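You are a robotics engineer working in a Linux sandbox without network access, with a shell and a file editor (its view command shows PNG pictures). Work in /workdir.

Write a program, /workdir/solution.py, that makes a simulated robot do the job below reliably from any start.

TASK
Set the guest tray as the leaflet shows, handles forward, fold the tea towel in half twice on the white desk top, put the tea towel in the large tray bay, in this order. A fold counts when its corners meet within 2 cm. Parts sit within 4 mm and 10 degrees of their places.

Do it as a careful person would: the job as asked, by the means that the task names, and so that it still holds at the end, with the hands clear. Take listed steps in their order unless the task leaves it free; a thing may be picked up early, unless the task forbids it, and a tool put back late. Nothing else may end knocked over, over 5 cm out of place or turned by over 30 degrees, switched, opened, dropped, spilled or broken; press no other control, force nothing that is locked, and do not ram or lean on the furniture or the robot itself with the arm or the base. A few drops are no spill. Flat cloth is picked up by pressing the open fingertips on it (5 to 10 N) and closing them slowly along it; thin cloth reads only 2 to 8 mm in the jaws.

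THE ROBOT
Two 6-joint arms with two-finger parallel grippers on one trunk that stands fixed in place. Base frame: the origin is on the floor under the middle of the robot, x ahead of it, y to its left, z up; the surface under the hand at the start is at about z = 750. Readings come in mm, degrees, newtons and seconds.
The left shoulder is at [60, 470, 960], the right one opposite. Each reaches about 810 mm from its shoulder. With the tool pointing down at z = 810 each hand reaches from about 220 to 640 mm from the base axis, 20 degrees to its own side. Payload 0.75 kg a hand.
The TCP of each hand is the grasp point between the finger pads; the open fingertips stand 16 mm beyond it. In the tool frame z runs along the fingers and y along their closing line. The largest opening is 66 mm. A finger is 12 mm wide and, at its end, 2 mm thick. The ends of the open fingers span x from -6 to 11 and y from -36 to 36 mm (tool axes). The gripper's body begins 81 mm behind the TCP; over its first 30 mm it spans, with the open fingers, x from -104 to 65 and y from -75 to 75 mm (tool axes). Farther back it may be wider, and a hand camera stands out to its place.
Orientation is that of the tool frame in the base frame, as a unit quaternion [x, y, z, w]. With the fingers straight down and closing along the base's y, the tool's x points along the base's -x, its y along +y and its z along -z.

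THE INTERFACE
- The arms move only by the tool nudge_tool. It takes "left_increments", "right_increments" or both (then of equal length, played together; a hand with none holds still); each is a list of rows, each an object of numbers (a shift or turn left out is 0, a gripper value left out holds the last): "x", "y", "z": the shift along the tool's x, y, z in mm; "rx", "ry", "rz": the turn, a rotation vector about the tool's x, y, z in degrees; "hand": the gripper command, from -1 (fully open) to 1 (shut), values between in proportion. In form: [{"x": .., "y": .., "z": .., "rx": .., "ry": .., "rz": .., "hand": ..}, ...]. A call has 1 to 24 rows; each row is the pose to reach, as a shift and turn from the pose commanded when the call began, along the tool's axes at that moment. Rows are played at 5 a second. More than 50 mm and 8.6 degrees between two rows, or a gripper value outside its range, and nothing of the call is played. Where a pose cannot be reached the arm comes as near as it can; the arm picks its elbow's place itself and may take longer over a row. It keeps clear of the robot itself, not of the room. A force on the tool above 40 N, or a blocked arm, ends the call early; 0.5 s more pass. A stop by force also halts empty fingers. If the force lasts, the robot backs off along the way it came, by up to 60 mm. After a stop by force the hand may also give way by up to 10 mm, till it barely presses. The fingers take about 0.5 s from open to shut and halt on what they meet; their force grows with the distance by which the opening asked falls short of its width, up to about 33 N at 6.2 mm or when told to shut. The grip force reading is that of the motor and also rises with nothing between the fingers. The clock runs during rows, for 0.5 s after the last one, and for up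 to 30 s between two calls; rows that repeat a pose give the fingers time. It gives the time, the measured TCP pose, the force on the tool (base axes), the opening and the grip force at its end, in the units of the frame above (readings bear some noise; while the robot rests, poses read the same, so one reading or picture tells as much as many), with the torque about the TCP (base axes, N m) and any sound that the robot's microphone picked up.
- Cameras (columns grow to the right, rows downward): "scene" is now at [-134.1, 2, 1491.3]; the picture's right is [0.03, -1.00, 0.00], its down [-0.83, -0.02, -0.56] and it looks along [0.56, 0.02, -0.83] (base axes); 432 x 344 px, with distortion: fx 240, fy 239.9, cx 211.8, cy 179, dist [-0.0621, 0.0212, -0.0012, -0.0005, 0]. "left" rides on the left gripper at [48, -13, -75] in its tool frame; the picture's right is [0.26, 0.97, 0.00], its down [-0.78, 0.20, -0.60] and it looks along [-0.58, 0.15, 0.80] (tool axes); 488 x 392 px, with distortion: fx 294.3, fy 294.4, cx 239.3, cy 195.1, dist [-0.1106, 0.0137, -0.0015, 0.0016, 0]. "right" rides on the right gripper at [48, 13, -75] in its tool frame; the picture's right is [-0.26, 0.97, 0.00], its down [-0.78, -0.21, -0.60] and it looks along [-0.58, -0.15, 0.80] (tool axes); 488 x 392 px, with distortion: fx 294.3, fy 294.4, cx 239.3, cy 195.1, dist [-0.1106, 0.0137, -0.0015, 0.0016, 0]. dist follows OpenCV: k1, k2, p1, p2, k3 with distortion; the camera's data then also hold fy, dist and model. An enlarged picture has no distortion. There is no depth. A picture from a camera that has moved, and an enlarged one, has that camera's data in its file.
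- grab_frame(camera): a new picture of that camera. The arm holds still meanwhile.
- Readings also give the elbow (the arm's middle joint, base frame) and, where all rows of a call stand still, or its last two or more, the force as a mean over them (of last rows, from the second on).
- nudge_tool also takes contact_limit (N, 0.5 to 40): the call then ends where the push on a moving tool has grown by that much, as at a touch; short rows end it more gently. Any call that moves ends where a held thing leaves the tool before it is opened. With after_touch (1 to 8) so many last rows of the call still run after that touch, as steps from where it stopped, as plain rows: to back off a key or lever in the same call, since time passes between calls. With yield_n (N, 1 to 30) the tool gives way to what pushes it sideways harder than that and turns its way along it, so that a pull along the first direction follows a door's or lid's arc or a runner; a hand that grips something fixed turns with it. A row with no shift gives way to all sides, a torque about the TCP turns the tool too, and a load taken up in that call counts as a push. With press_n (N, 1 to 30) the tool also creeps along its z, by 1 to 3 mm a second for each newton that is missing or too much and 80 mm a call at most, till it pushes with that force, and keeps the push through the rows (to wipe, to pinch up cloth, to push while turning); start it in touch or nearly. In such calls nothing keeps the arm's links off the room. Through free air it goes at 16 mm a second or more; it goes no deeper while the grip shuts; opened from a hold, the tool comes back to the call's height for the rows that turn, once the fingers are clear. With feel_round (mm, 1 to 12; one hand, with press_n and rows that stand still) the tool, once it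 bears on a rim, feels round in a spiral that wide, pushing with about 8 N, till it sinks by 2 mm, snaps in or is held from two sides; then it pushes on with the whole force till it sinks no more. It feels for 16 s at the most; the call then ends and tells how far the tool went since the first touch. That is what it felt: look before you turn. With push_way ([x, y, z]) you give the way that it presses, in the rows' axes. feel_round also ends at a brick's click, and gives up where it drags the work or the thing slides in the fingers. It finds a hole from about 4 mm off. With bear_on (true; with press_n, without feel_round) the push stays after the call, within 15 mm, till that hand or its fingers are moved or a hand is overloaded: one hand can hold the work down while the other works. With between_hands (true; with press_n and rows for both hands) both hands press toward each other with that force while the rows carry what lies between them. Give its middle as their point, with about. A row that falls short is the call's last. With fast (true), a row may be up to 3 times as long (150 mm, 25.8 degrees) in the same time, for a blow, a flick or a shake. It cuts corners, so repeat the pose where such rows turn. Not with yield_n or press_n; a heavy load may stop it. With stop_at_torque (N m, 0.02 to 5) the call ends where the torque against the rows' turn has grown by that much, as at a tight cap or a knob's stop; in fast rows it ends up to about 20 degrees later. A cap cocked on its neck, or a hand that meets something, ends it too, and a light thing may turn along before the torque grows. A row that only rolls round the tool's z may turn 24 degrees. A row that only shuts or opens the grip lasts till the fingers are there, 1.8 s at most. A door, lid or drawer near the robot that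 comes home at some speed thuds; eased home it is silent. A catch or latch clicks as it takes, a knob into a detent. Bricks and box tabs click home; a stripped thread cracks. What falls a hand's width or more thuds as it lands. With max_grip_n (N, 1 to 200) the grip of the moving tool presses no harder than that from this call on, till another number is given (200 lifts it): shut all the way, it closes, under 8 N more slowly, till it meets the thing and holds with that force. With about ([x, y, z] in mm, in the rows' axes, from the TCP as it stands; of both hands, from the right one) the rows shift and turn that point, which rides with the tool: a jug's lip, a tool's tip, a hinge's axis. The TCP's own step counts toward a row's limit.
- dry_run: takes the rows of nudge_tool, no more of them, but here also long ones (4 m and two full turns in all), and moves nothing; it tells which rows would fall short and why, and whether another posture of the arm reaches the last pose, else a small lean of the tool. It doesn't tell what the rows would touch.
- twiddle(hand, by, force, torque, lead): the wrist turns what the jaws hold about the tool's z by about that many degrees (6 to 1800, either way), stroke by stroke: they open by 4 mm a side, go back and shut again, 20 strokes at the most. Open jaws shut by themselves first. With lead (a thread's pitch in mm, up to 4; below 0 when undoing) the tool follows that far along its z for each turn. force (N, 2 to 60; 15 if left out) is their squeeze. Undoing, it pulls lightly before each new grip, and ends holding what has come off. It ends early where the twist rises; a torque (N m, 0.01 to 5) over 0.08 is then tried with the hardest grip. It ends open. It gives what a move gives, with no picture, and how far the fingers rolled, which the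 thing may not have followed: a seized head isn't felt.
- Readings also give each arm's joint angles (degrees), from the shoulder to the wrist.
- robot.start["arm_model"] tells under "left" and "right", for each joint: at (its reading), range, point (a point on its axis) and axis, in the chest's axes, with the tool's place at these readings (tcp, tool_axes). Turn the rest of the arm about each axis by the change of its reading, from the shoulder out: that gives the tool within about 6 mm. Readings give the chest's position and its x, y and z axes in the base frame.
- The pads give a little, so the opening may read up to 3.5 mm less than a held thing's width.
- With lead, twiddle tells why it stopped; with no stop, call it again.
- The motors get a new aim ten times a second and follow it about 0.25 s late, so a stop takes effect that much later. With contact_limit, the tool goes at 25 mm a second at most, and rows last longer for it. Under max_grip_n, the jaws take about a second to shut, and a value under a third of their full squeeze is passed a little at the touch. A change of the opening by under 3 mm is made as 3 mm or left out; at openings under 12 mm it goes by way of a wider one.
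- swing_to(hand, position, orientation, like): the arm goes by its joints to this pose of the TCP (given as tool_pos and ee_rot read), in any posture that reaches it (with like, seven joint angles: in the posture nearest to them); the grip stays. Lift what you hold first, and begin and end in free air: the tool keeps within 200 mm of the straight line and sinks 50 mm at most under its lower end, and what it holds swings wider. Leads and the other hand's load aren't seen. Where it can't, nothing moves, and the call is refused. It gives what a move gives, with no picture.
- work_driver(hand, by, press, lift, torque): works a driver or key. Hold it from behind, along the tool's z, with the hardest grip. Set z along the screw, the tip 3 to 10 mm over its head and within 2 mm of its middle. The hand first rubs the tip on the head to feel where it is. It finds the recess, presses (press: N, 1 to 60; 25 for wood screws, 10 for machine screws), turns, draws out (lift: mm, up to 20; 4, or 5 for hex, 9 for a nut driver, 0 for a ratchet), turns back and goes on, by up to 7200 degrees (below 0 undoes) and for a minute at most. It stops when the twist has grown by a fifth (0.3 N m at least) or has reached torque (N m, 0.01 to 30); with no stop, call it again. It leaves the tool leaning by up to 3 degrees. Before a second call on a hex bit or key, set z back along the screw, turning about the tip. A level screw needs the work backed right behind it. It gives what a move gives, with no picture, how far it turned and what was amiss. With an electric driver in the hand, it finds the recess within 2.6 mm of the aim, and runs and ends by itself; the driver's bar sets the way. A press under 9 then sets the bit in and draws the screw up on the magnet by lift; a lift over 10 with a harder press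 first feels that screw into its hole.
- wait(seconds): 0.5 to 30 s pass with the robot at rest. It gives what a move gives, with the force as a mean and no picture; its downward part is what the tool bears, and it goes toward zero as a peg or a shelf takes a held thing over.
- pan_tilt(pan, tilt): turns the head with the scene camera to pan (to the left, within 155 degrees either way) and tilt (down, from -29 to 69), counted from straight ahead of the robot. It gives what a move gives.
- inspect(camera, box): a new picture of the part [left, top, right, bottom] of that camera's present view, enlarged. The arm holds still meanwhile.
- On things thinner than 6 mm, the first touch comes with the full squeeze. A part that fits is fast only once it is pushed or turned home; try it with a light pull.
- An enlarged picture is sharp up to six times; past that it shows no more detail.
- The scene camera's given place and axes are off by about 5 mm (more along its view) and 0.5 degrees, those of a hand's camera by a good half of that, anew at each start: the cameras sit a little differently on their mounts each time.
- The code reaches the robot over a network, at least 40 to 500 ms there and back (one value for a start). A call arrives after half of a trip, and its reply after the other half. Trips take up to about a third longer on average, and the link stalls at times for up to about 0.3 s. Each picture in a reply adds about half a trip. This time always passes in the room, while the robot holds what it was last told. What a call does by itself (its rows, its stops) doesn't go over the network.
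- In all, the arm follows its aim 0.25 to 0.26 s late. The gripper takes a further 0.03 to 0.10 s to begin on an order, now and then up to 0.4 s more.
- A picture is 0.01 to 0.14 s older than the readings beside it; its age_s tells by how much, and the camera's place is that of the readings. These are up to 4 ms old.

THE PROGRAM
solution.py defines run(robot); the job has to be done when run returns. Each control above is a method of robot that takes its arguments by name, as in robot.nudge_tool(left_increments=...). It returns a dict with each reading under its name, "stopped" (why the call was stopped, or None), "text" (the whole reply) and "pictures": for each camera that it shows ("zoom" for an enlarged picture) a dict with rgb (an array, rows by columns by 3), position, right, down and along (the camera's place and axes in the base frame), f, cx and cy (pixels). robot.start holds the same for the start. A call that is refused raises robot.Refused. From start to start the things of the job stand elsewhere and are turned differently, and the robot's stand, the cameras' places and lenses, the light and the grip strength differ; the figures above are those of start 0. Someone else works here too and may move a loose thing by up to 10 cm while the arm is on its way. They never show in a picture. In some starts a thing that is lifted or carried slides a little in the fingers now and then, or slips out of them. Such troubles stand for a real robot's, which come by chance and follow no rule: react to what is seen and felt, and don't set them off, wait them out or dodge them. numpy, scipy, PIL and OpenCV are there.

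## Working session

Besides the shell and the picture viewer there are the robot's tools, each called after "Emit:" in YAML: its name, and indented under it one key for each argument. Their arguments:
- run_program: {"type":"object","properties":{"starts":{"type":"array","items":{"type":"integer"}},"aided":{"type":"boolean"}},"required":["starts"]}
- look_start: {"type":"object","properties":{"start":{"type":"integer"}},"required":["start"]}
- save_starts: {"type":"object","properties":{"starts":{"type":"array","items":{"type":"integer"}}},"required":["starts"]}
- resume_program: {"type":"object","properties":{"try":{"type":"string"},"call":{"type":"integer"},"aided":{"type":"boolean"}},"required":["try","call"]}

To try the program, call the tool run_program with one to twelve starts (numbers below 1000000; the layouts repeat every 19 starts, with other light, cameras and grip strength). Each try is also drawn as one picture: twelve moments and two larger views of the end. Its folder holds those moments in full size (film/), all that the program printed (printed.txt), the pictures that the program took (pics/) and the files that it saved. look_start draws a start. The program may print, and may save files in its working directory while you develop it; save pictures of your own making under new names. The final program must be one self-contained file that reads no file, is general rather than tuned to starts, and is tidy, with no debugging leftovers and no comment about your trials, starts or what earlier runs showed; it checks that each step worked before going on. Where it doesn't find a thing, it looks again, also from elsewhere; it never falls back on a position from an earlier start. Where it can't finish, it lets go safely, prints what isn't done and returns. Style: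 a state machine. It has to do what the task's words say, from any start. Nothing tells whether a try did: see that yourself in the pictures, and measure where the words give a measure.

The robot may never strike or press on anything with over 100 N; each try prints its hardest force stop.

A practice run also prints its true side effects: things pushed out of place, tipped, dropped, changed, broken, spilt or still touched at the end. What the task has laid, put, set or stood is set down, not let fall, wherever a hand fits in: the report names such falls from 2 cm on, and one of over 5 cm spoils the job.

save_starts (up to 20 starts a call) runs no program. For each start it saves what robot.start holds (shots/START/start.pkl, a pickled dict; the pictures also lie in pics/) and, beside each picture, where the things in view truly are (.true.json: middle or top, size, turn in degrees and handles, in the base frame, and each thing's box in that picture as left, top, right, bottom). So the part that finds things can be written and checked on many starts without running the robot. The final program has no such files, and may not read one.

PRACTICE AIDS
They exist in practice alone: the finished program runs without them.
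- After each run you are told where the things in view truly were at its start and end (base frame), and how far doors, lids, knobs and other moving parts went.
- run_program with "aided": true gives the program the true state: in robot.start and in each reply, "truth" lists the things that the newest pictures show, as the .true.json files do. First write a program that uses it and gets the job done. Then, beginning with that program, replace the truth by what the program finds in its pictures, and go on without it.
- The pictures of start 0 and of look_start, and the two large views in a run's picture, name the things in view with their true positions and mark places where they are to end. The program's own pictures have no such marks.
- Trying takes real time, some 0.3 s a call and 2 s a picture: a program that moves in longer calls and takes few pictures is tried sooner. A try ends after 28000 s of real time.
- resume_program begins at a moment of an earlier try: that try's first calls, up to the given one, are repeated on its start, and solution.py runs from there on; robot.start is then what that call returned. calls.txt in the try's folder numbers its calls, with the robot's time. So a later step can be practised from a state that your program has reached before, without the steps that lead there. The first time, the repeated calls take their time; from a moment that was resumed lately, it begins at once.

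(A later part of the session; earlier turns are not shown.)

```bash
cd /workdir && ls && wc -l src/*.py *.py && cat src/a_base.py
```

```text
an1.py
an10.py
an2.py
an3.py
an4.py
an5.py
an6.py
an7.py
an8.py
an9.py
cl.py
cl2.py
cl3.py
cmp.py
cmp2.py
cmp3.py
dev0.py
dev1.py
e1.py
e10.py
e11.py
e12.py
e2.py
e3.py
e4.py
e5.py
e6.py
e7.py
e8.py
e9.py
kin.py
last.sh
mk.sh
mock.py
mont.py
names.py
off1.py
off2.py
off3.py
pics
runs
sheet.py
shots
show.sh
solution.py
src
start0
tile.py
v
vis0.py
vis1.py
   248 src/a_base.py
   388 src/b_vision.py
   178 src/c_cell.py
    17 an1.py
    13 an10.py
    13 an2.py
    38 an3.py
    34 an4.py
    32 an5.py
    55 an6.py
    27 an7.py
    15 an8.py
    19 an9.py
    77 cl.py
   107 cl2.py
    38 cl3.py
    14 cmp.py
    13 cmp2.py
    17 cmp3.py
    48 dev0.py
    26 dev1.py
    15 e1.py
    10 e10.py
    72 e11.py
    43 e12.py
    32 e2.py
    26 e3.py
    31 e4.py
    27 e5.py
    15 e6.py
    37 e7.py
    12 e8.py
    10 e9.py
    34 kin.py
    30 mock.py
    18 mont.py
     8 names.py
    56 off1.py
    17 off2.py
     9 off3.py
    13 sheet.py
  1028 solution.py
    16 tile.py
    31 vis0.py
   107 vis1.py
  3114 total
import cv2
import numpy as np

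DESK = 750.0
UP = np.array([0.0, 0.0, 1.0])
SIDES = ("left", "right")


class Trouble(Exception):
    """A step did not work out as planned."""


# ---------------------------------------------------------------- geometry

def turn(vector):
    """Rotation matrix of a rotation vector in degrees."""
    return cv2.Rodrigues(np.radians(np.asarray(vector, float)))[0]


def turn_vector(rotation):
    """Rotation vector, in degrees, of a rotation matrix."""
    skew = np.array([rotation[2, 1] - rotation[1, 2], rotation[0, 2] - rotation[2, 0],
                     rotation[1, 0] - rotation[0, 1]]) / 2
    sine, cosine = np.linalg.norm(skew), (np.trace(rotation[:3, :3]) - 1) / 2
    if cosine < -0.9:
        return np.degrees(cv2.Rodrigues(np.ascontiguousarray(rotation[:3, :3]))[0].ravel())
    return np.degrees(skew * np.arctan2(sine, cosine) / max(sine, 1e-12))


def pose(position=(0, 0, 0), rotation=np.eye(3)):
    matrix = np.eye(4)
    matrix[:3, :3], matrix[:3, 3] = rotation, position
    return matrix


def small_pose(six):
    return pose(six[:3], turn(six[3:6]))


def inverse(matrix):
    return pose(-matrix[:3, 3] @ matrix[:3, :3], matrix[:3, :3].T)


def apply(matrix, points):
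    return np.asarray(points, float) @ matrix[:3, :3].T + matrix[:3, 3]


def raised(matrix, height):
    return pose(matrix[:3, 3] + height * UP, matrix[:3, :3])


def heading(degrees):
    """Level unit vector(s) of the given bearing(s)."""
    angle = np.radians(degrees)
    return np.stack([np.cos(angle), np.sin(angle), 0 * angle], -1)


def bearing(vector):
    return np.degrees(np.arctan2(vector[1], vector[0]))


def wrap(degrees):
    return (degrees + 180) % 360 - 180


def unit(vector):
    return vector / (np.linalg.norm(vector, axis=-1, keepdims=True) + 1e-12)


def tool_pose(point, yaw, lean, at=(0, 0, 0)):
    """Pose that has the tool's point `at` on `point`, the fingers leaning toward `yaw`."""
    rotation = turn([0, 0, yaw]) @ turn([0, 180 - lean, 0])
    return pose(point - rotation @ np.asarray(at, float), rotation)


# -------------------------------------------------------------------- arms

SHOULDER = {"left": np.array([60.0, 470.0, 960.0]), "right": np.array([60.0, -470.0, 960.0])}
UPPER_ARM, FOREARM, HAND = np.array([59.55, 0.0, 300.0]), 300.0, 199.5
WRIST_TO_TOOL = turn([0, 90, 0])
JOINT_LOW = np.array([-120, -95, 16, -120, 14, -168])
JOINT_HIGH = np.array([120, 66, 170, 120, 120, 168])
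LINK_WEIGHT = np.array([[0, 0, 0], [.8, .7, .9], [0, .7, .9], [0, 0, .9], [0, 0, .9], [0, 0, .9]]) * 9.81e-3


def chain(side, q):
    """Tool pose of the ideal arm and the torques that its weight puts on the joints."""
    frames = [turn([0, 0, q[0]])]
    for vector in ([0, q[1], 0], [0, q[2] - 90, 0], [q[3], 0, 0], [0, q[4], 0], [q[5], 0, 0]):
        frames.append(frames[-1] @ turn(vector))
    shoulder = SHOULDER[side]
    elbow = shoulder + frames[1] @ UPPER_ARM
    wrist = elbow + frames[2][:, 0] * FOREARM
    axes = np.array([frame[:, k] for frame, k in zip(frames, (2, 1, 1, 0, 1, 0))])
    pivots = np.array([shoulder, shoulder, elbow, wrist, wrist, wrist])
    masses = np.array([.3 * shoulder + .7 * elbow, (elbow + wrist) / 2, wrist + 100 * axes[5]])
    lever = LINK_WEIGHT @ masses - LINK_WEIGHT.sum(1)[:, None] * pivots
    torque = lever[:, 0] * axes[:, 1] - lever[:, 1] * axes[:, 0]
    return pose(wrist + HAND * axes[5], frames[5] @ WRIST_TO_TOOL), torque


def joints_for(side, tool):
    """Joint angles of the ideal arm for a tool pose, or None beyond its reach."""
    wrist = tool[:3, 3] - HAND * tool[:3, 2] - SHOULDER[side]
    span, upper = np.linalg.norm(wrist), np.linalg.norm(UPPER_ARM)
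    if not 30 < span < upper + FOREARM:
        return None
    at_shoulder = np.degrees(np.arccos((upper ** 2 + span ** 2 - FOREARM ** 2) / (2 * upper * span)))
    at_elbow = np.degrees(np.arccos((upper ** 2 + FOREARM ** 2 - span ** 2) / (2 * upper * FOREARM)))
    slant = np.degrees(np.arccos(wrist[2] / span)) - at_shoulder
    q1 = slant - np.degrees(np.arctan2(UPPER_ARM[0], UPPER_ARM[2]))
    pitch = slant + 90 - at_elbow
    m = (turn([0, 0, bearing(wrist)]) @ turn([0, pitch, 0])).T @ tool[:3, :3] @ WRIST_TO_TOOL.T
    wrist_angles = np.arctan2(m[1, 0], -m[2, 0]), np.arccos(np.clip(m[0, 0], -1, 1)), np.arctan2(m[0, 1], m[0, 2])
    return np.r_[bearing(wrist), q1, pitch - q1 + 90, np.degrees(wrist_angles)]


def true_pose(side, q, errors):
    """Where the tool really is, given the arm's errors: joint zeros, flex, and seat of the base."""
    bent = q + errors[:6] + np.r_[0, errors[6:10], 0] * chain(side, q)[1]
    return base_error(side, errors) @ chain(side, bent)[0]


def base_error(side, errors):
    return pose(SHOULDER[side]) @ small_pose(errors[10:16]) @ pose(-SHOULDER[side])


def sag_and_slack(torque):
    """How far each soft joint sags under load, and how far friction holds it back."""
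    sag = np.array([0, .1, 0, 0, .08, 0]) + np.array([0, .15, .125, 0, .5, 0]) * torque
    slack = np.array([.3, .12, 0, .12, .12, .35]) + np.array([0, .08, .13, 0, 0, 0]) * abs(torque)
    return sag, slack


class Arm:
    """Moves one arm to true poses, making up for its errors, sag and friction."""

    def __init__(self, robot, side, errors):
        self.robot, self.side, self.errors = robot, side, errors
        self.last_way = np.zeros(6)
        self.read(robot.start)

    def read(self, reply):
        x, y, z, w = unit(np.array(reply[self.side + "_ee_rot"], float))
        angle = np.degrees(2 * np.arctan2(np.linalg.norm([x, y, z]), w))
        self.q = joints_for(self.side, pose(reply[self.side + "_tool_pos"], turn(unit(np.array([x, y, z])) * angle)))
        self.opening = reply[self.side + "_opening"]
        self.force = np.array(reply[self.side + "_wrist_force"])

    def tool(self, q=None):
        return true_pose(self.side, self.q if q is None else q, self.errors())

    def solve(self, tool, rough=False):
        """Joint readings at which the tool really has this pose, or None."""
        errors = self.errors()
        q = joints_for(self.side, inverse(base_error(self.side, errors)) @ tool)
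        if q is None:
            return None
        q = q - errors[:6]
        if not rough:
            q = q - np.r_[0, errors[6:10], 0] * chain(self.side, q)[1]
        q[5] = wrap(q[5])
        return q

    def margin(self, tool):
        """Degrees that the tightest joint has to spare at this pose."""
        q = self.solve(tool, rough=True)
        return -90.0 if q is None else min((q - JOINT_LOW).min(), (JOINT_HIGH - q).min())

    def command(self, q):
        sag, slack = sag_and_slack(chain(self.side, q)[1])
        return chain(self.side, q - sag + slack * self.last_way)[0]

    def send(self, rows, **options):
        reply = self.robot.nudge_tool(**{self.side + "_increments": rows}, **options)
        self.read(reply)
        if reply["stopped"]:
            self.last_way = np.zeros(6)
        return reply["stopped"]

    def play(self, path, **options):
        """Go through a list of joint readings; returns why it stopped short, if it did."""
        calls = -(-len(path) // 24)
        for part in np.array_split(np.array(path), calls):
            last = self.q
            origin, rows = inverse(self.command(last)), []
            for q in part:
                self.last_way = np.where(abs(q - last) > 0.02, np.sign(q - last), self.last_way)
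                step, last = origin @ self.command(q), q
                values = np.r_[step[:3, 3], turn_vector(step)]
                rows.append(dict(zip(("x", "y", "z", "rx", "ry", "rz"), values.tolist())))
            stopped = self.send(rows, **options)
            if stopped:
                return stopped
            if abs(self.q - last).max() > 12:
                return "the hand fell short of its aim"
        return None

    def paced(self, joints_at, speed):
        """Cut a path (a function on 0..1) into rows that start and end gently."""
        marks = np.linspace(0, 1, 61)
        tools = [chain(self.side, joints_at(mark))[0] for mark in marks]
        steps = [inverse(a) @ b for a, b in zip(tools, tools[1:])]
        effort = np.cumsum([0] + [max(np.linalg.norm(step[:3, 3]) / speed,
                                      np.linalg.norm(turn_vector(step)) / 6.0, 1e-6) for step in steps])
        shares = np.cumsum(np.r_[.5, np.ones(int(effort[-1])), .5]) if effort[-1] > .5 else np.ones(1)
        return [joints_at(mark) for mark in np.interp(shares / shares[-1] * effort[-1], effort, marks)]

    def swing(self, route, speed=27.0):
        """Go by way of these joint readings, all joints turning evenly between them."""
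        route = np.array(route)
        marks = np.cumsum(np.r_[0, abs(np.diff(route, axis=0)).max(1) + 1e-6])
        stopped = self.play(self.paced(
            lambda t: np.array([np.interp(t * marks[-1], marks, angles) for angles in route.T]), speed))
        if stopped:
            raise Trouble(f"the {self.side} arm was stopped: {stopped}")

    def follow(self, tool_at, speed=20.0, **options):
        """Lead the tool from where it is along a path of true poses (a function on 0..1)."""
        def joints_at(t):
            q = self.solve(tool_at(t))
            if q is None:
                raise Trouble(f"the path is beyond the reach of the {self.side} arm")
            return q
        lag = self.q - joints_at(0)
        return self.play(self.paced(lambda t: joints_at(t) + (1 - t) ** 2 * lag, speed), **options)

    def line(self, goal, speed=20.0, **options):
        start = self.tool()
        swivel = turn_vector(start[:3, :3].T @ goal[:3, :3])
        return self.follow(lambda t: pose(start[:3, 3] + t * (goal - start)[:3, 3], start[:3, :3] @ turn(t * swivel)),
                           speed, **options)

    def settle(self, point, at=(0, 0, 0), within=0.8, tries=3):
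        """Bring the tool's point `at` onto `point` with the three big joints; returns what is left."""
        for _ in range(tries):
            here = apply(self.tool(), at)
            if np.linalg.norm((point - here) * [1, 1, .5]) < within:
                break
            slopes = np.array([apply(self.tool(self.q + .1 * step), at) - here for step in np.eye(6)[:3]]) / .1
            change = np.linalg.solve(slopes.T, point - here)
            change[abs(change) * np.linalg.norm(slopes, axis=1) < within / 2] = 0
            self.play([self.q + np.r_[change, 0, 0, 0]] * 2)
        return point - apply(self.tool(), at)

    def jaws(self, *openings, **options):
        """Set the jaws to these openings (mm), a row each, with the arm standing still."""
        return self.send([{"hand": float(np.clip(1 - opening / 33, -1, 1))} for opening in openings], **options)
```

View /workdir/v/a.png

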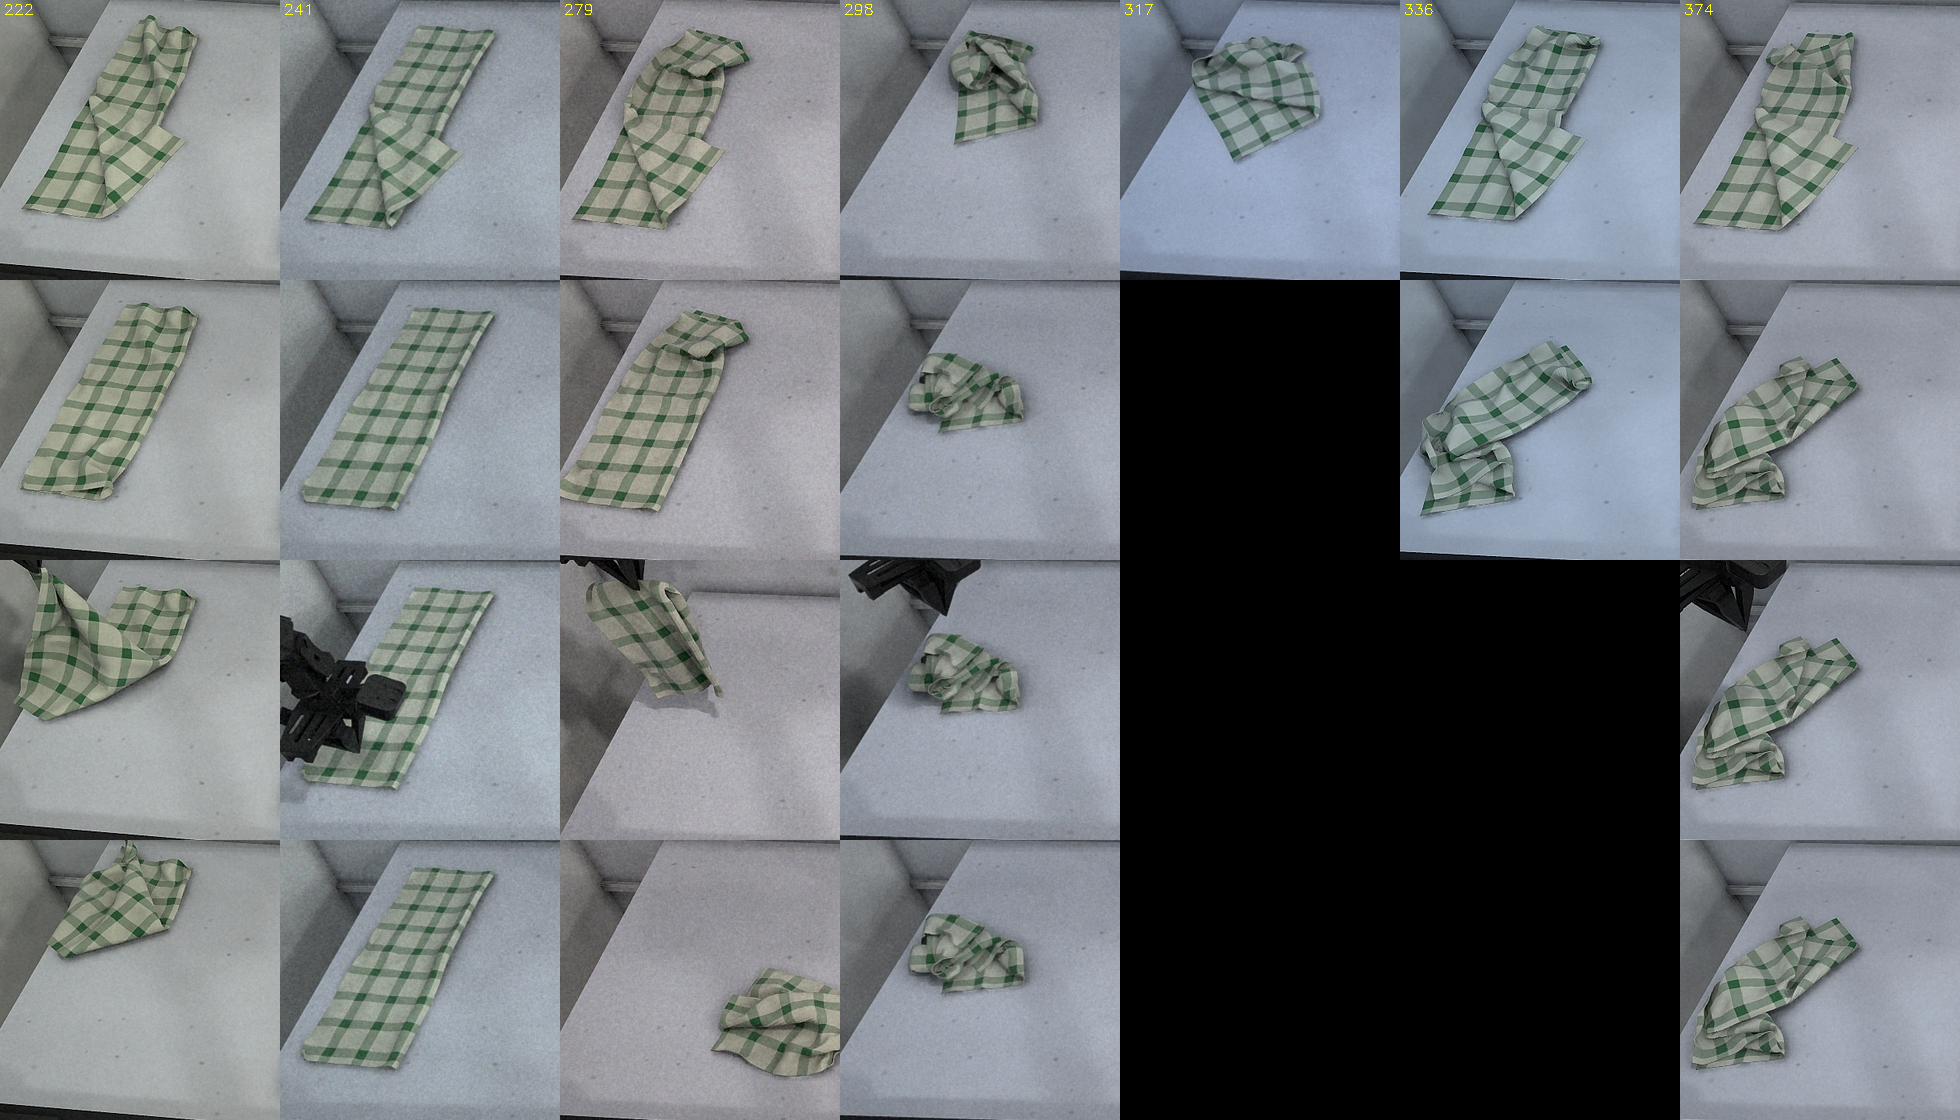

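```bash
cd /workdir && cat src/b_vision.py
```

```text
# ---------------------------------------------------------------- pictures

class Picture:
    """An image with its lens; `camera` is the best known pose of the camera that took it."""

    def __init__(self, name, data, arm=None):
        self.name = name
        self.rgb = cv2.GaussianBlur(data["rgb"].astype(np.float32), (0, 0), 0.7)
        self.light = cv2.GaussianBlur(self.rgb.mean(2), (0, 0), 4) + 15
        self.clear = np.ones(self.light.shape, np.float32)
        u, _, v = np.linalg.svd(np.array([data["right"], data["down"], data["along"]], float).T)
        self.given = self.camera = pose(data["position"], u @ v)
        self.focal = np.array([data["f"], data.get("fy", data["f"])])
        self.centre = np.array([data["cx"], data["cy"]])
        self.distortion = np.array(data.get("dist", np.zeros(5)), float)
        if arm:
            self.q, self.opening = arm.q, arm.opening
            self.given = inverse(chain(name, arm.q)[0]) @ self.given

    def project(self, points):
        """Pixels of points that are given in the camera's frame."""
        depth = np.maximum(points[..., 2], 1.0)
        x, y = points[..., 0] / depth, points[..., 1] / depth
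        r = np.minimum(x * x + y * y, 2.5)
        k1, k2, p1, p2, k3 = self.distortion
        gain = 1 + r * (k1 + r * (k2 + r * k3))
        bent = x * gain + 2 * p1 * x * y + p2 * (r + 2 * x * x), y * gain + p1 * (r + 2 * y * y) + 2 * p2 * x * y
        return np.stack(bent, -1) * self.focal + self.centre

    def pixels(self, points):
        return self.project(apply(inverse(self.camera), points))

    def shows(self, pixels):
        return sample(self.clear, pixels) > 0.99

    def plan(self, z, low, high, step):
        """The picture laid on the level z: grid points, their colours, and which of them it shows."""
        x, y = np.meshgrid(*(np.arange(a, b, step) for a, b in zip(low[:2], high[:2])), indexing="ij")
        points = np.stack([x, y, np.full_like(x, z, float)], -1)
        pixels = self.pixels(points)
        return points, sample(self.rgb, pixels), self.shows(pixels)


def sample(image, pixels):
    flat = pixels.reshape(-1, 2).astype(np.float32)
    padded = np.vstack([flat, np.zeros((1024 - len(flat) % 1024, 2), np.float32)]).reshape(-1, 1024, 2)
    values = cv2.remap(image, padded, None, cv2.INTER_LINEAR, borderMode=cv2.BORDER_CONSTANT)
    return values.reshape(-1, *image.shape[2:])[:len(flat)].reshape(pixels.shape[:-1] + image.shape[2:])


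def tint(rgb, colour):
    """How strongly pixels have one of the four colours: about 0 for none, 1 for fully."""
    r, g, b = np.moveaxis(rgb, -1, 0)
    excess = {"red": r - np.maximum(g, b) - abs(g - b), "yellow": np.minimum(r, g) - b - abs(r - g),
              "green": g - np.maximum(r, b), "blue": b - np.maximum(r, g)}[colour]
    return np.clip(excess / (r + g + b + 20) / 0.16 - 0.25, 0, 1)


# ------------------------------------------------------------------ things

COLOURS = ("red", "yellow", "green", "blue")
HUES = {"red": (1, -.5, -.5), "yellow": (.5, .5, -1), "green": (-.6, 1, -.4), "blue": (-.7, -.3, 1),
        "grey": (1 / 3, 1 / 3, 1 / 3), "any": (0, 0, 0), "ridge": (0, 0, 0)}
SIZES = {"ring": (8.4, 31.1, 31.1), "holder": (40.0, 24.0, 29.7), "cup": (60.0, 21.4, 29.0)}  # height, radii
# Circles that show as edges: radius, height, how the wall must face the camera, contrast, its sign.
CIRCLES = {
    "ring": [(31.1, 8.4, (-1, -.03), "own", -1), (31.1, 0, (.05, 1), "own", -1),
             (26.6, 0, (-1, -.05), "own", 1), (26.6, 6.6, (.05, .7), "own", 1)],
    "holder": [(29.7, 40, (-2, -.02), "own", -1), (29.7, 40, (.15, 2), "grey", -1),
               (26.4, 40, (-2, 2), "grey", 1), (24.0, 0, (.1, 2), "own", -1)],
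    "cup": [(28.8, 60, (-2, 2), "ridge", 1),
            (24.8, 26.6, (.2, 2), "green", 1), (23.8, 19.2, (.2, 2), "green", -1)],
}
HANDLE = np.array([(34, 35.5), (38, 35.5), (42, 35), (46, 32.5), (47.7, 28), (47.2, 23), (45, 19), (41, 17)])
# A finger's corners in the tool frame, y counted from its inner face; and pairs of them that bound it in view.
FINGER = np.array([(7.18, 0, 16), (-1.77, -.06, 15.86), (-14.23, 3.32, -20), (7.88, 2.46, 16.19),
                   (14.44, 14.99, -15), (-28, 7, -60), (22, 33, -60), (22, 0, -60)], float)
FINGER_EDGES = ((0, 1), (1, 2), (3, 4))


class Thing:
    """A ring, holder or cup; `slots` are its foot's place and its tilt in the filter."""

    def __init__(self, kind, colour, slots):
        self.kind, self.colour, self.slots = kind, colour, slots
        self.height, self.foot_radius, self.top_radius = SIZES[kind]
        self.found = False
        self.handle_votes = np.zeros(180)

    def __str__(self):
        return f"{self.colour} {self.kind}"

    def handle(self):
        """Bearing of the handle, by the votes of the pictures so far."""
        votes = np.convolve(np.tile(self.handle_votes, 3), np.ones(3), "same")[180:360]
        near = np.argmax(votes) + np.arange(-6, 7)
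        weights = np.maximum(votes[near % 180] - votes.max() / 3, 0) + 1e-9
        return wrap(2 * near @ weights / weights.sum())


class Edges:
    """Points on a body's visible edges: where they should show, and where they are found."""

    def __init__(self, picture, body, view, points, along, outward, contrasts, signs):
        pixels = picture.project(apply(view, points))
        tangents = unit(picture.project(apply(view, points + .1 * along)) - pixels)
        normals = tangents[:, ::-1] * [1, -1]
        normals *= np.sign(((picture.project(apply(view, points + .1 * outward)) - pixels) * normals).sum(1))[:, None]
        keep = apply(view, points)[:, 2] > 20
        keep &= (pixels > 4).all(1) & (pixels < np.array(picture.light.shape[::-1]) - 5).all(1)
        if body:
            keep &= picture.shows(pixels)
        self.picture, self.body = picture, body
        self.points, self.pixels, self.normals = points[keep], pixels[keep], normals[keep]
        self.ridge = (np.array(contrasts) == "ridge")[keep]
        self.hues = (np.array([HUES[name] for name in contrasts]).reshape(-1, 3) * np.c_[signs])[keep]
        self.gap = np.where(self.ridge, max(1.6, picture.focal[0] / np.linalg.norm(view[:3, 3])), 1.0)[:, None]

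    def response(self, pixels):
        """How well the picture has these edges at the given pixels (..., n, 2)."""
        outside, middle, inside = (sample(self.picture.rgb, pixels + k * self.gap * self.normals) for k in (1, 0, -1))
        ridge = (2 * middle - outside - inside).mean(-1)
        strength = np.where(self.ridge, ridge, ((outside - inside) * self.hues).sum(-1))
        return strength / np.maximum(sample(self.picture.light, pixels), 15) * (outside.any(-1) & inside.any(-1))

    def scores(self, shifts):
        return np.tanh(self.response(self.pixels + shifts[:, None]) / .25).sum(1)

    def search(self, reach):
        """Find each edge within `reach` pixels across it."""
        offsets = np.arange(-reach, reach + .01, .5)
        found = self.response(self.pixels + offsets[:, None, None] * self.normals)
        peak = (found[1:-1] >= found[:-2]) & (found[1:-1] >= found[2:])
        best = np.argmax(found[1:-1] * peak * np.exp(-.5 * (offsets[1:-1, None] / reach) ** 2), 0)
        each = np.arange(len(best))
        before, top, after = (found[best + k, each] for k in range(3))
        self.offsets = offsets[best + 1] + np.clip(.25 * (before - after) / np.minimum(before - 2 * top + after, -1e-6), -1, 1)
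        self.found = self.pixels + self.offsets[:, None] * self.normals
        self.weights = np.where(peak[best, each] & (top > .04), np.minimum(top / .15, 1), 0)

    def support(self):
        return np.mean((self.weights > 0) & (abs(self.offsets) < 1.2))


def square_of_shifts(reach, step):
    line = np.arange(-reach, reach + .1, step)
    return np.stack(np.meshgrid(line, line), -1).reshape(-1, 2)


# ------------------------------------------------------------------- world

ARM_SPREAD = [3] * 6 + [.1] * 4 + [6] * 3 + [.7] * 3
MOUNT_SPREAD = [2.5, 2.5, 5, .3, .3, .3]
SCENE_SPREAD = [5, 5, 10, .5, .5, .5]
JITTER_SPREAD = [.3, .3, .3, .08, .08, .08]


class World:
    """One Kalman filter over the errors of arms and cameras and the places of all things."""

    def __init__(self):
        self.spread = np.zeros(0)
        self.jitter = self.claim(JITTER_SPREAD)
        self.mount = {"scene": self.claim(SCENE_SPREAD), **{side: self.claim(MOUNT_SPREAD) for side in SIDES}}
        self.arm = {side: self.claim(ARM_SPREAD) for side in SIDES}
        self.rings, self.holders, self.cups = (
            [Thing(kind, colour if kind != "cup" else "white", self.claim([30] * 5)) for colour in COLOURS]
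            for kind in ("ring", "holder", "cup"))
        self.things = self.rings + self.holders + self.cups
        self.x, self.covariance = np.zeros(len(self.spread)), np.diag(self.spread ** 2)

    def claim(self, spread):
        self.spread = np.r_[self.spread, spread]
        return np.arange(len(self.spread) - len(spread), len(self.spread))

    def reset(self, slots, value, spread):
        self.x[slots] = value
        self.covariance[slots] = self.covariance[:, slots] = 0
        self.covariance[slots, slots] = np.square(spread)

    def put(self, thing, foot, across, height, tilt=0.0, lean=(0, 0)):
        """Start a thing afresh at `foot`, doubting its place, height and tilt by so much."""
        self.reset(thing.slots, np.r_[foot, lean], [across, across, height, tilt + .02, tilt + .02])
        thing.found = True

    def loosen(self, thing, across):
        self.covariance[thing.slots[:2], thing.slots[:2]] += across ** 2

    def pose(self, thing, x=None):
        return small_pose(np.r_[(self.x if x is None else x)[thing.slots], 0])

    def foot(self, thing):
        return self.x[thing.slots[:3]].copy()

    def top(self, thing):
        return apply(self.pose(thing), thing.height * UP)

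    def frames(self, picture, x):
        """Poses of the tool that bears the camera (if any) and of the camera."""
        mounted = picture.given @ small_pose(x[self.mount[picture.name]])
        if picture.name == "scene":
            return None, mounted @ small_pose(x[self.jitter] / 8)
        tool = true_pose(picture.name, picture.q, x[self.arm[picture.name]]) @ small_pose(x[self.jitter])
        return tool, tool @ mounted

    def aim(self, picture):
        """Give a picture the present estimate of its camera, and blank out the fingers in it."""
        tool, picture.camera = self.frames(picture, self.x)
        if tool is not None:
            mask = np.zeros(picture.light.shape, np.uint8)
            for side in (1, -1):
                corners = (FINGER + [0, picture.opening / 2, 0]) * [1, side, 1]
                outline = np.vstack([corners + (corners[0] - corners) * t for t in (0, .3, .6)])
                cv2.fillConvexPoly(mask, cv2.convexHull(picture.pixels(apply(tool, outline)).astype(np.int32)), 1)
            picture.clear = 1 - cv2.dilate(mask, np.ones((11, 11), np.uint8)).astype(np.float32)

    def overlaps(self, points, eye, thing, behind=False):
        """Which points the thing hides from the eye (with `behind`, also those that it backs)."""
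        levels = np.linspace(0, 1, 7)
        centres = apply(self.pose(thing), np.outer(levels * thing.height, UP))
        share = (centres[:, 2] - points[..., 2:]) / (eye[2] - points[..., 2:])
        crossing = points[..., None, :2] + share[..., None] * (eye - points)[..., None, :2]
        radii = thing.foot_radius + (thing.top_radius - thing.foot_radius) * levels + 1.5
        return ((np.linalg.norm(crossing - centres[:, :2], axis=-1) < radii) & (behind | (share > 0))).any(-1)

    def hidden(self, points, eye, but):
        hidden = np.zeros(points.shape[:-1], bool)
        for other in self.holders + self.cups:
            if other.found and other is not but:
                hidden |= self.overlaps(points, eye, other)
        return hidden

    def edges(self, picture, thing, x, frames, count=48):
        """The edges of a thing (of the fingers, for None) as they should show with the estimate x."""
        tool, camera = frames
        parts = []
        if thing is None:
            view = inverse(camera) @ tool
            for side in (1, -1):
                corners = (FINGER + [0, picture.opening / 2, 0]) * [1, side, 1]
                for a, b in FINGER_EDGES:
                    parts += [(point, corners[b] - corners[a], point - corners[:5].mean(0), "grey", 1)
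                              for point in np.linspace(corners[a], corners[b], 8)[1:-1]]
        else:
            body = self.pose(thing, x)
            view, outward = inverse(camera) @ body, heading((np.arange(count) + .5) * 360 / count)
            walls = outward - UP * (thing.top_radius - thing.foot_radius) / thing.height * .8
            for radius, height, (least, most), contrast, sign in CIRCLES[thing.kind]:
                points = radius * outward + height * UP
                facing = (unit(inverse(view)[:3, 3] - points) * walls).sum(1)
                seen = (least < facing) & (facing < most) & ~self.hidden(apply(body, points), camera[:3, 3], thing)
                parts += [(point, (-out[1], out[0], 0), out, thing.colour if contrast == "own" else contrast, sign)
                          for point, out in zip(points[seen], outward[seen])]
        vectors = (np.array([part[k] for part in parts], float).reshape(-1, 3) for k in range(3))
        return Edges(picture, thing, view, *vectors, [part[3] for part in parts], [part[4] for part in parts])

    def misfit(self, picture, edges, x):
        tool, camera = self.frames(picture, x)
        view = inverse(camera)
        points = np.vstack([apply(view @ (self.pose(e.body, x) if e.body else tool), e.points) for e in edges])
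        return ((picture.project(points) - np.vstack([e.found for e in edges]))
                * np.vstack([e.normals for e in edges])).sum(1)

    def fit(self, picture, bodies, x, reaches):
        """Fit the estimate to the edges in a picture; gives it, its information, and the last edges."""
        prior = information = np.linalg.inv(self.covariance)
        for reach in reaches:
            frames = self.frames(picture, x)
            edges = [e for e in (self.edges(picture, body, x, frames) for body in bodies) if len(e.points) >= 12]
            if not edges:
                break
            for e in edges:
                e.search(reach)
            slots = np.concatenate([self.jitter, self.mount[picture.name], self.arm.get(picture.name, []),
                                    *(e.body.slots for e in edges if e.body)]).astype(int)
            misfit = self.misfit(picture, edges, x)
            slopes = np.zeros((len(misfit), len(x)))
            for slot in slots:
                slopes[:, slot] = (self.misfit(picture, edges, x + .01 * (np.arange(len(x)) == slot)) - misfit) / .01
            trust, step = np.concatenate([e.weights for e in edges]) ** 2, np.zeros(len(x))
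            for _ in range(4):
                weights = trust / (1 + ((misfit + slopes @ step) / (reach / 4)) ** 2)
                information = prior + slopes.T @ (slopes * weights[:, None])
                step = np.linalg.solve(information, prior @ (self.x - x) - slopes.T @ (weights * misfit))
            x = x + step
        return x, information, edges

    def swivel(self, picture, things, reach):
        """A first estimate for a picture whose camera may look `reach` pixels aside."""
        shifts, best = square_of_shifts(reach, 2), (-1, self.x)
        tool, camera = self.frames(picture, self.x)
        for roll in (-5, 0, 5) if reach > 20 else (0,):
            rolled = camera @ pose(rotation=turn([0, 0, roll]))
            scores = sum(self.edges(picture, thing, self.x, (tool, rolled), 20).scores(shifts) for thing in things)
            if scores.max() > best[0]:
                across, down = np.degrees(shifts[np.argmax(scores)] / picture.focal / 1.1)
                change = rolled @ pose(rotation=turn([down, -across, 0])) @ inverse(camera)
                local, x = inverse(tool) @ change @ tool, self.x.copy()
                x[self.jitter] = np.r_[local[:3, 3], turn_vector(local)]
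                best = scores.max(), x
        return best[1]

    def seat_camera(self, picture):
        """Find roughly how a hand's camera sits on its mount, from the fingers in its picture."""
        tool, camera = frames = self.frames(picture, self.x)
        edges = self.edges(picture, None, self.x, frames)
        shifts = np.mgrid[-9:9:.8, -9:9:.8, -16:16:1.2].reshape(3, -1).T
        pixels = picture.project(apply(inverse(camera) @ tool, edges.points) - shifts[:, None])
        self.x[self.mount[picture.name][:3]] += shifts[np.argmax(np.tanh(edges.response(pixels) / .25).sum(1))]

    def slide(self, picture, thing, reach):
        """Shift a thing on its level to where the picture shows it best; gives that fit, 0 to 1."""
        edges = self.edges(picture, thing, self.x, self.frames(picture, self.x), 32)
        if len(edges.points) < 10:
            return 0.0
        top = self.top(thing)
        slopes = picture.pixels(top + np.eye(3)[:2]) - picture.pixels(top)
        shifts = square_of_shifts(reach, max(reach / 24, 1 / abs(slopes).max()))
        scores = edges.scores(shifts @ slopes)
        self.x[thing.slots[:2]] += shifts[np.argmax(scores)]
        return scores.max() / len(edges.points)

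    def learn(self, picture, things=None, doubt=0):
        """Update the filter with a picture; gives the things that it confirms, and those that it misses."""
        things = [thing for thing in things or self.things if thing.found]
        self.reset(self.jitter, 0, JITTER_SPREAD)
        self.aim(picture)
        fingers = [] if picture.name == "scene" else [None]
        x = self.swivel(picture, things, doubt) if doubt else self.x
        x, _, edges = self.fit(picture, things + fingers, x, (9, 6, 4, 3, 2) if doubt else (6, 4, 2))
        missed = [e.body for e in edges if e.body and e.support() < 0.5]
        seen = [e.body for e in edges if e.body and e.body not in missed]
        if seen:
            self.x, information, _ = self.fit(picture, seen + fingers, x, (2,))
            self.covariance = np.linalg.inv(information)
            self.aim(picture)
        for thing in seen:
            if thing.kind == "holder":
                self.vote_on_handle(picture, thing)
        return seen, missed

    def vote_on_handle(self, picture, holder):
        loops = heading(np.arange(0, 360, 2))[:, None] * HANDLE[:, :1] + UP * HANDLE[:, 1:]
        points, eye = apply(self.pose(holder), loops), picture.camera[:3, 3]
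        pixels = picture.pixels(points)
        telling = picture.shows(pixels) & ~self.hidden(points, eye, holder) & ~self.overlaps(points, eye, holder, True)
        holder.handle_votes += ((tint(sample(picture.rgb, pixels), holder.colour) - .25) * telling).sum(1)

    def candidates(self, picture, thing, low, high, level, count):
        """Likely feet of things like this one within a box, by matching their top from above."""
        points, rgb, shown = picture.plan(level + thing.height, low, high, 1.5)
        radius = np.linalg.norm(square_of_shifts(39, 1.5), axis=1).reshape(53, 53)

        def band(inner, outer):
            inside = (inner <= radius) & (radius < outer)
            return inside / inside.sum()

        if thing.kind == "cup":
            feature = np.log(rgb.min(-1) + 20)
            feature = np.clip(feature - cv2.GaussianBlur(feature, (0, 0), 1.5), -.02, .06) * shown
            kernel = band(27.6, 29.6) - band(24, 26.5)
        elif thing.kind == "holder":
            feature, kernel = tint(rgb, thing.colour), band(0, 29) - band(31, 37)
        else:
            feature, kernel = tint(rgb, thing.colour), band(26.5, 31) - band(0, 22)
        match = cv2.filter2D(feature, -1, kernel, borderType=cv2.BORDER_CONSTANT)
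        peaks = (match >= cv2.dilate(match, np.ones((15, 15), np.uint8))) & (match > 0) & shown
        return (points[peaks] - thing.height * UP)[np.argsort(-match[peaks])[:count]]

    def spot(self, picture, thing, low, high, level, height_doubt):
        """Look for a thing within a box of a picture; says whether it is there."""
        self.aim(picture)
        others = [self.foot(other) for other in self.things
                  if other.found and other is not thing and (other.kind == "ring") == (thing.kind == "ring")]
        rated = [(0.0, None)]
        for foot in self.candidates(picture, thing, low, high, level, 10 if thing.kind == "cup" else 3):
            if all(np.linalg.norm((foot - other)[:2]) > 45 for other in others):
                self.put(thing, foot, 5, height_doubt)
                rated.append((self.slide(picture, thing, 6), self.foot(thing)))
        score, foot = max(rated, key=lambda pair: pair[0])
        self.last_score = score
        thing.found = False
        if score > 0.3:
            self.put(thing, foot, 20, height_doubt)
            thing.handle_votes[:] = 0
        return thing.found
```

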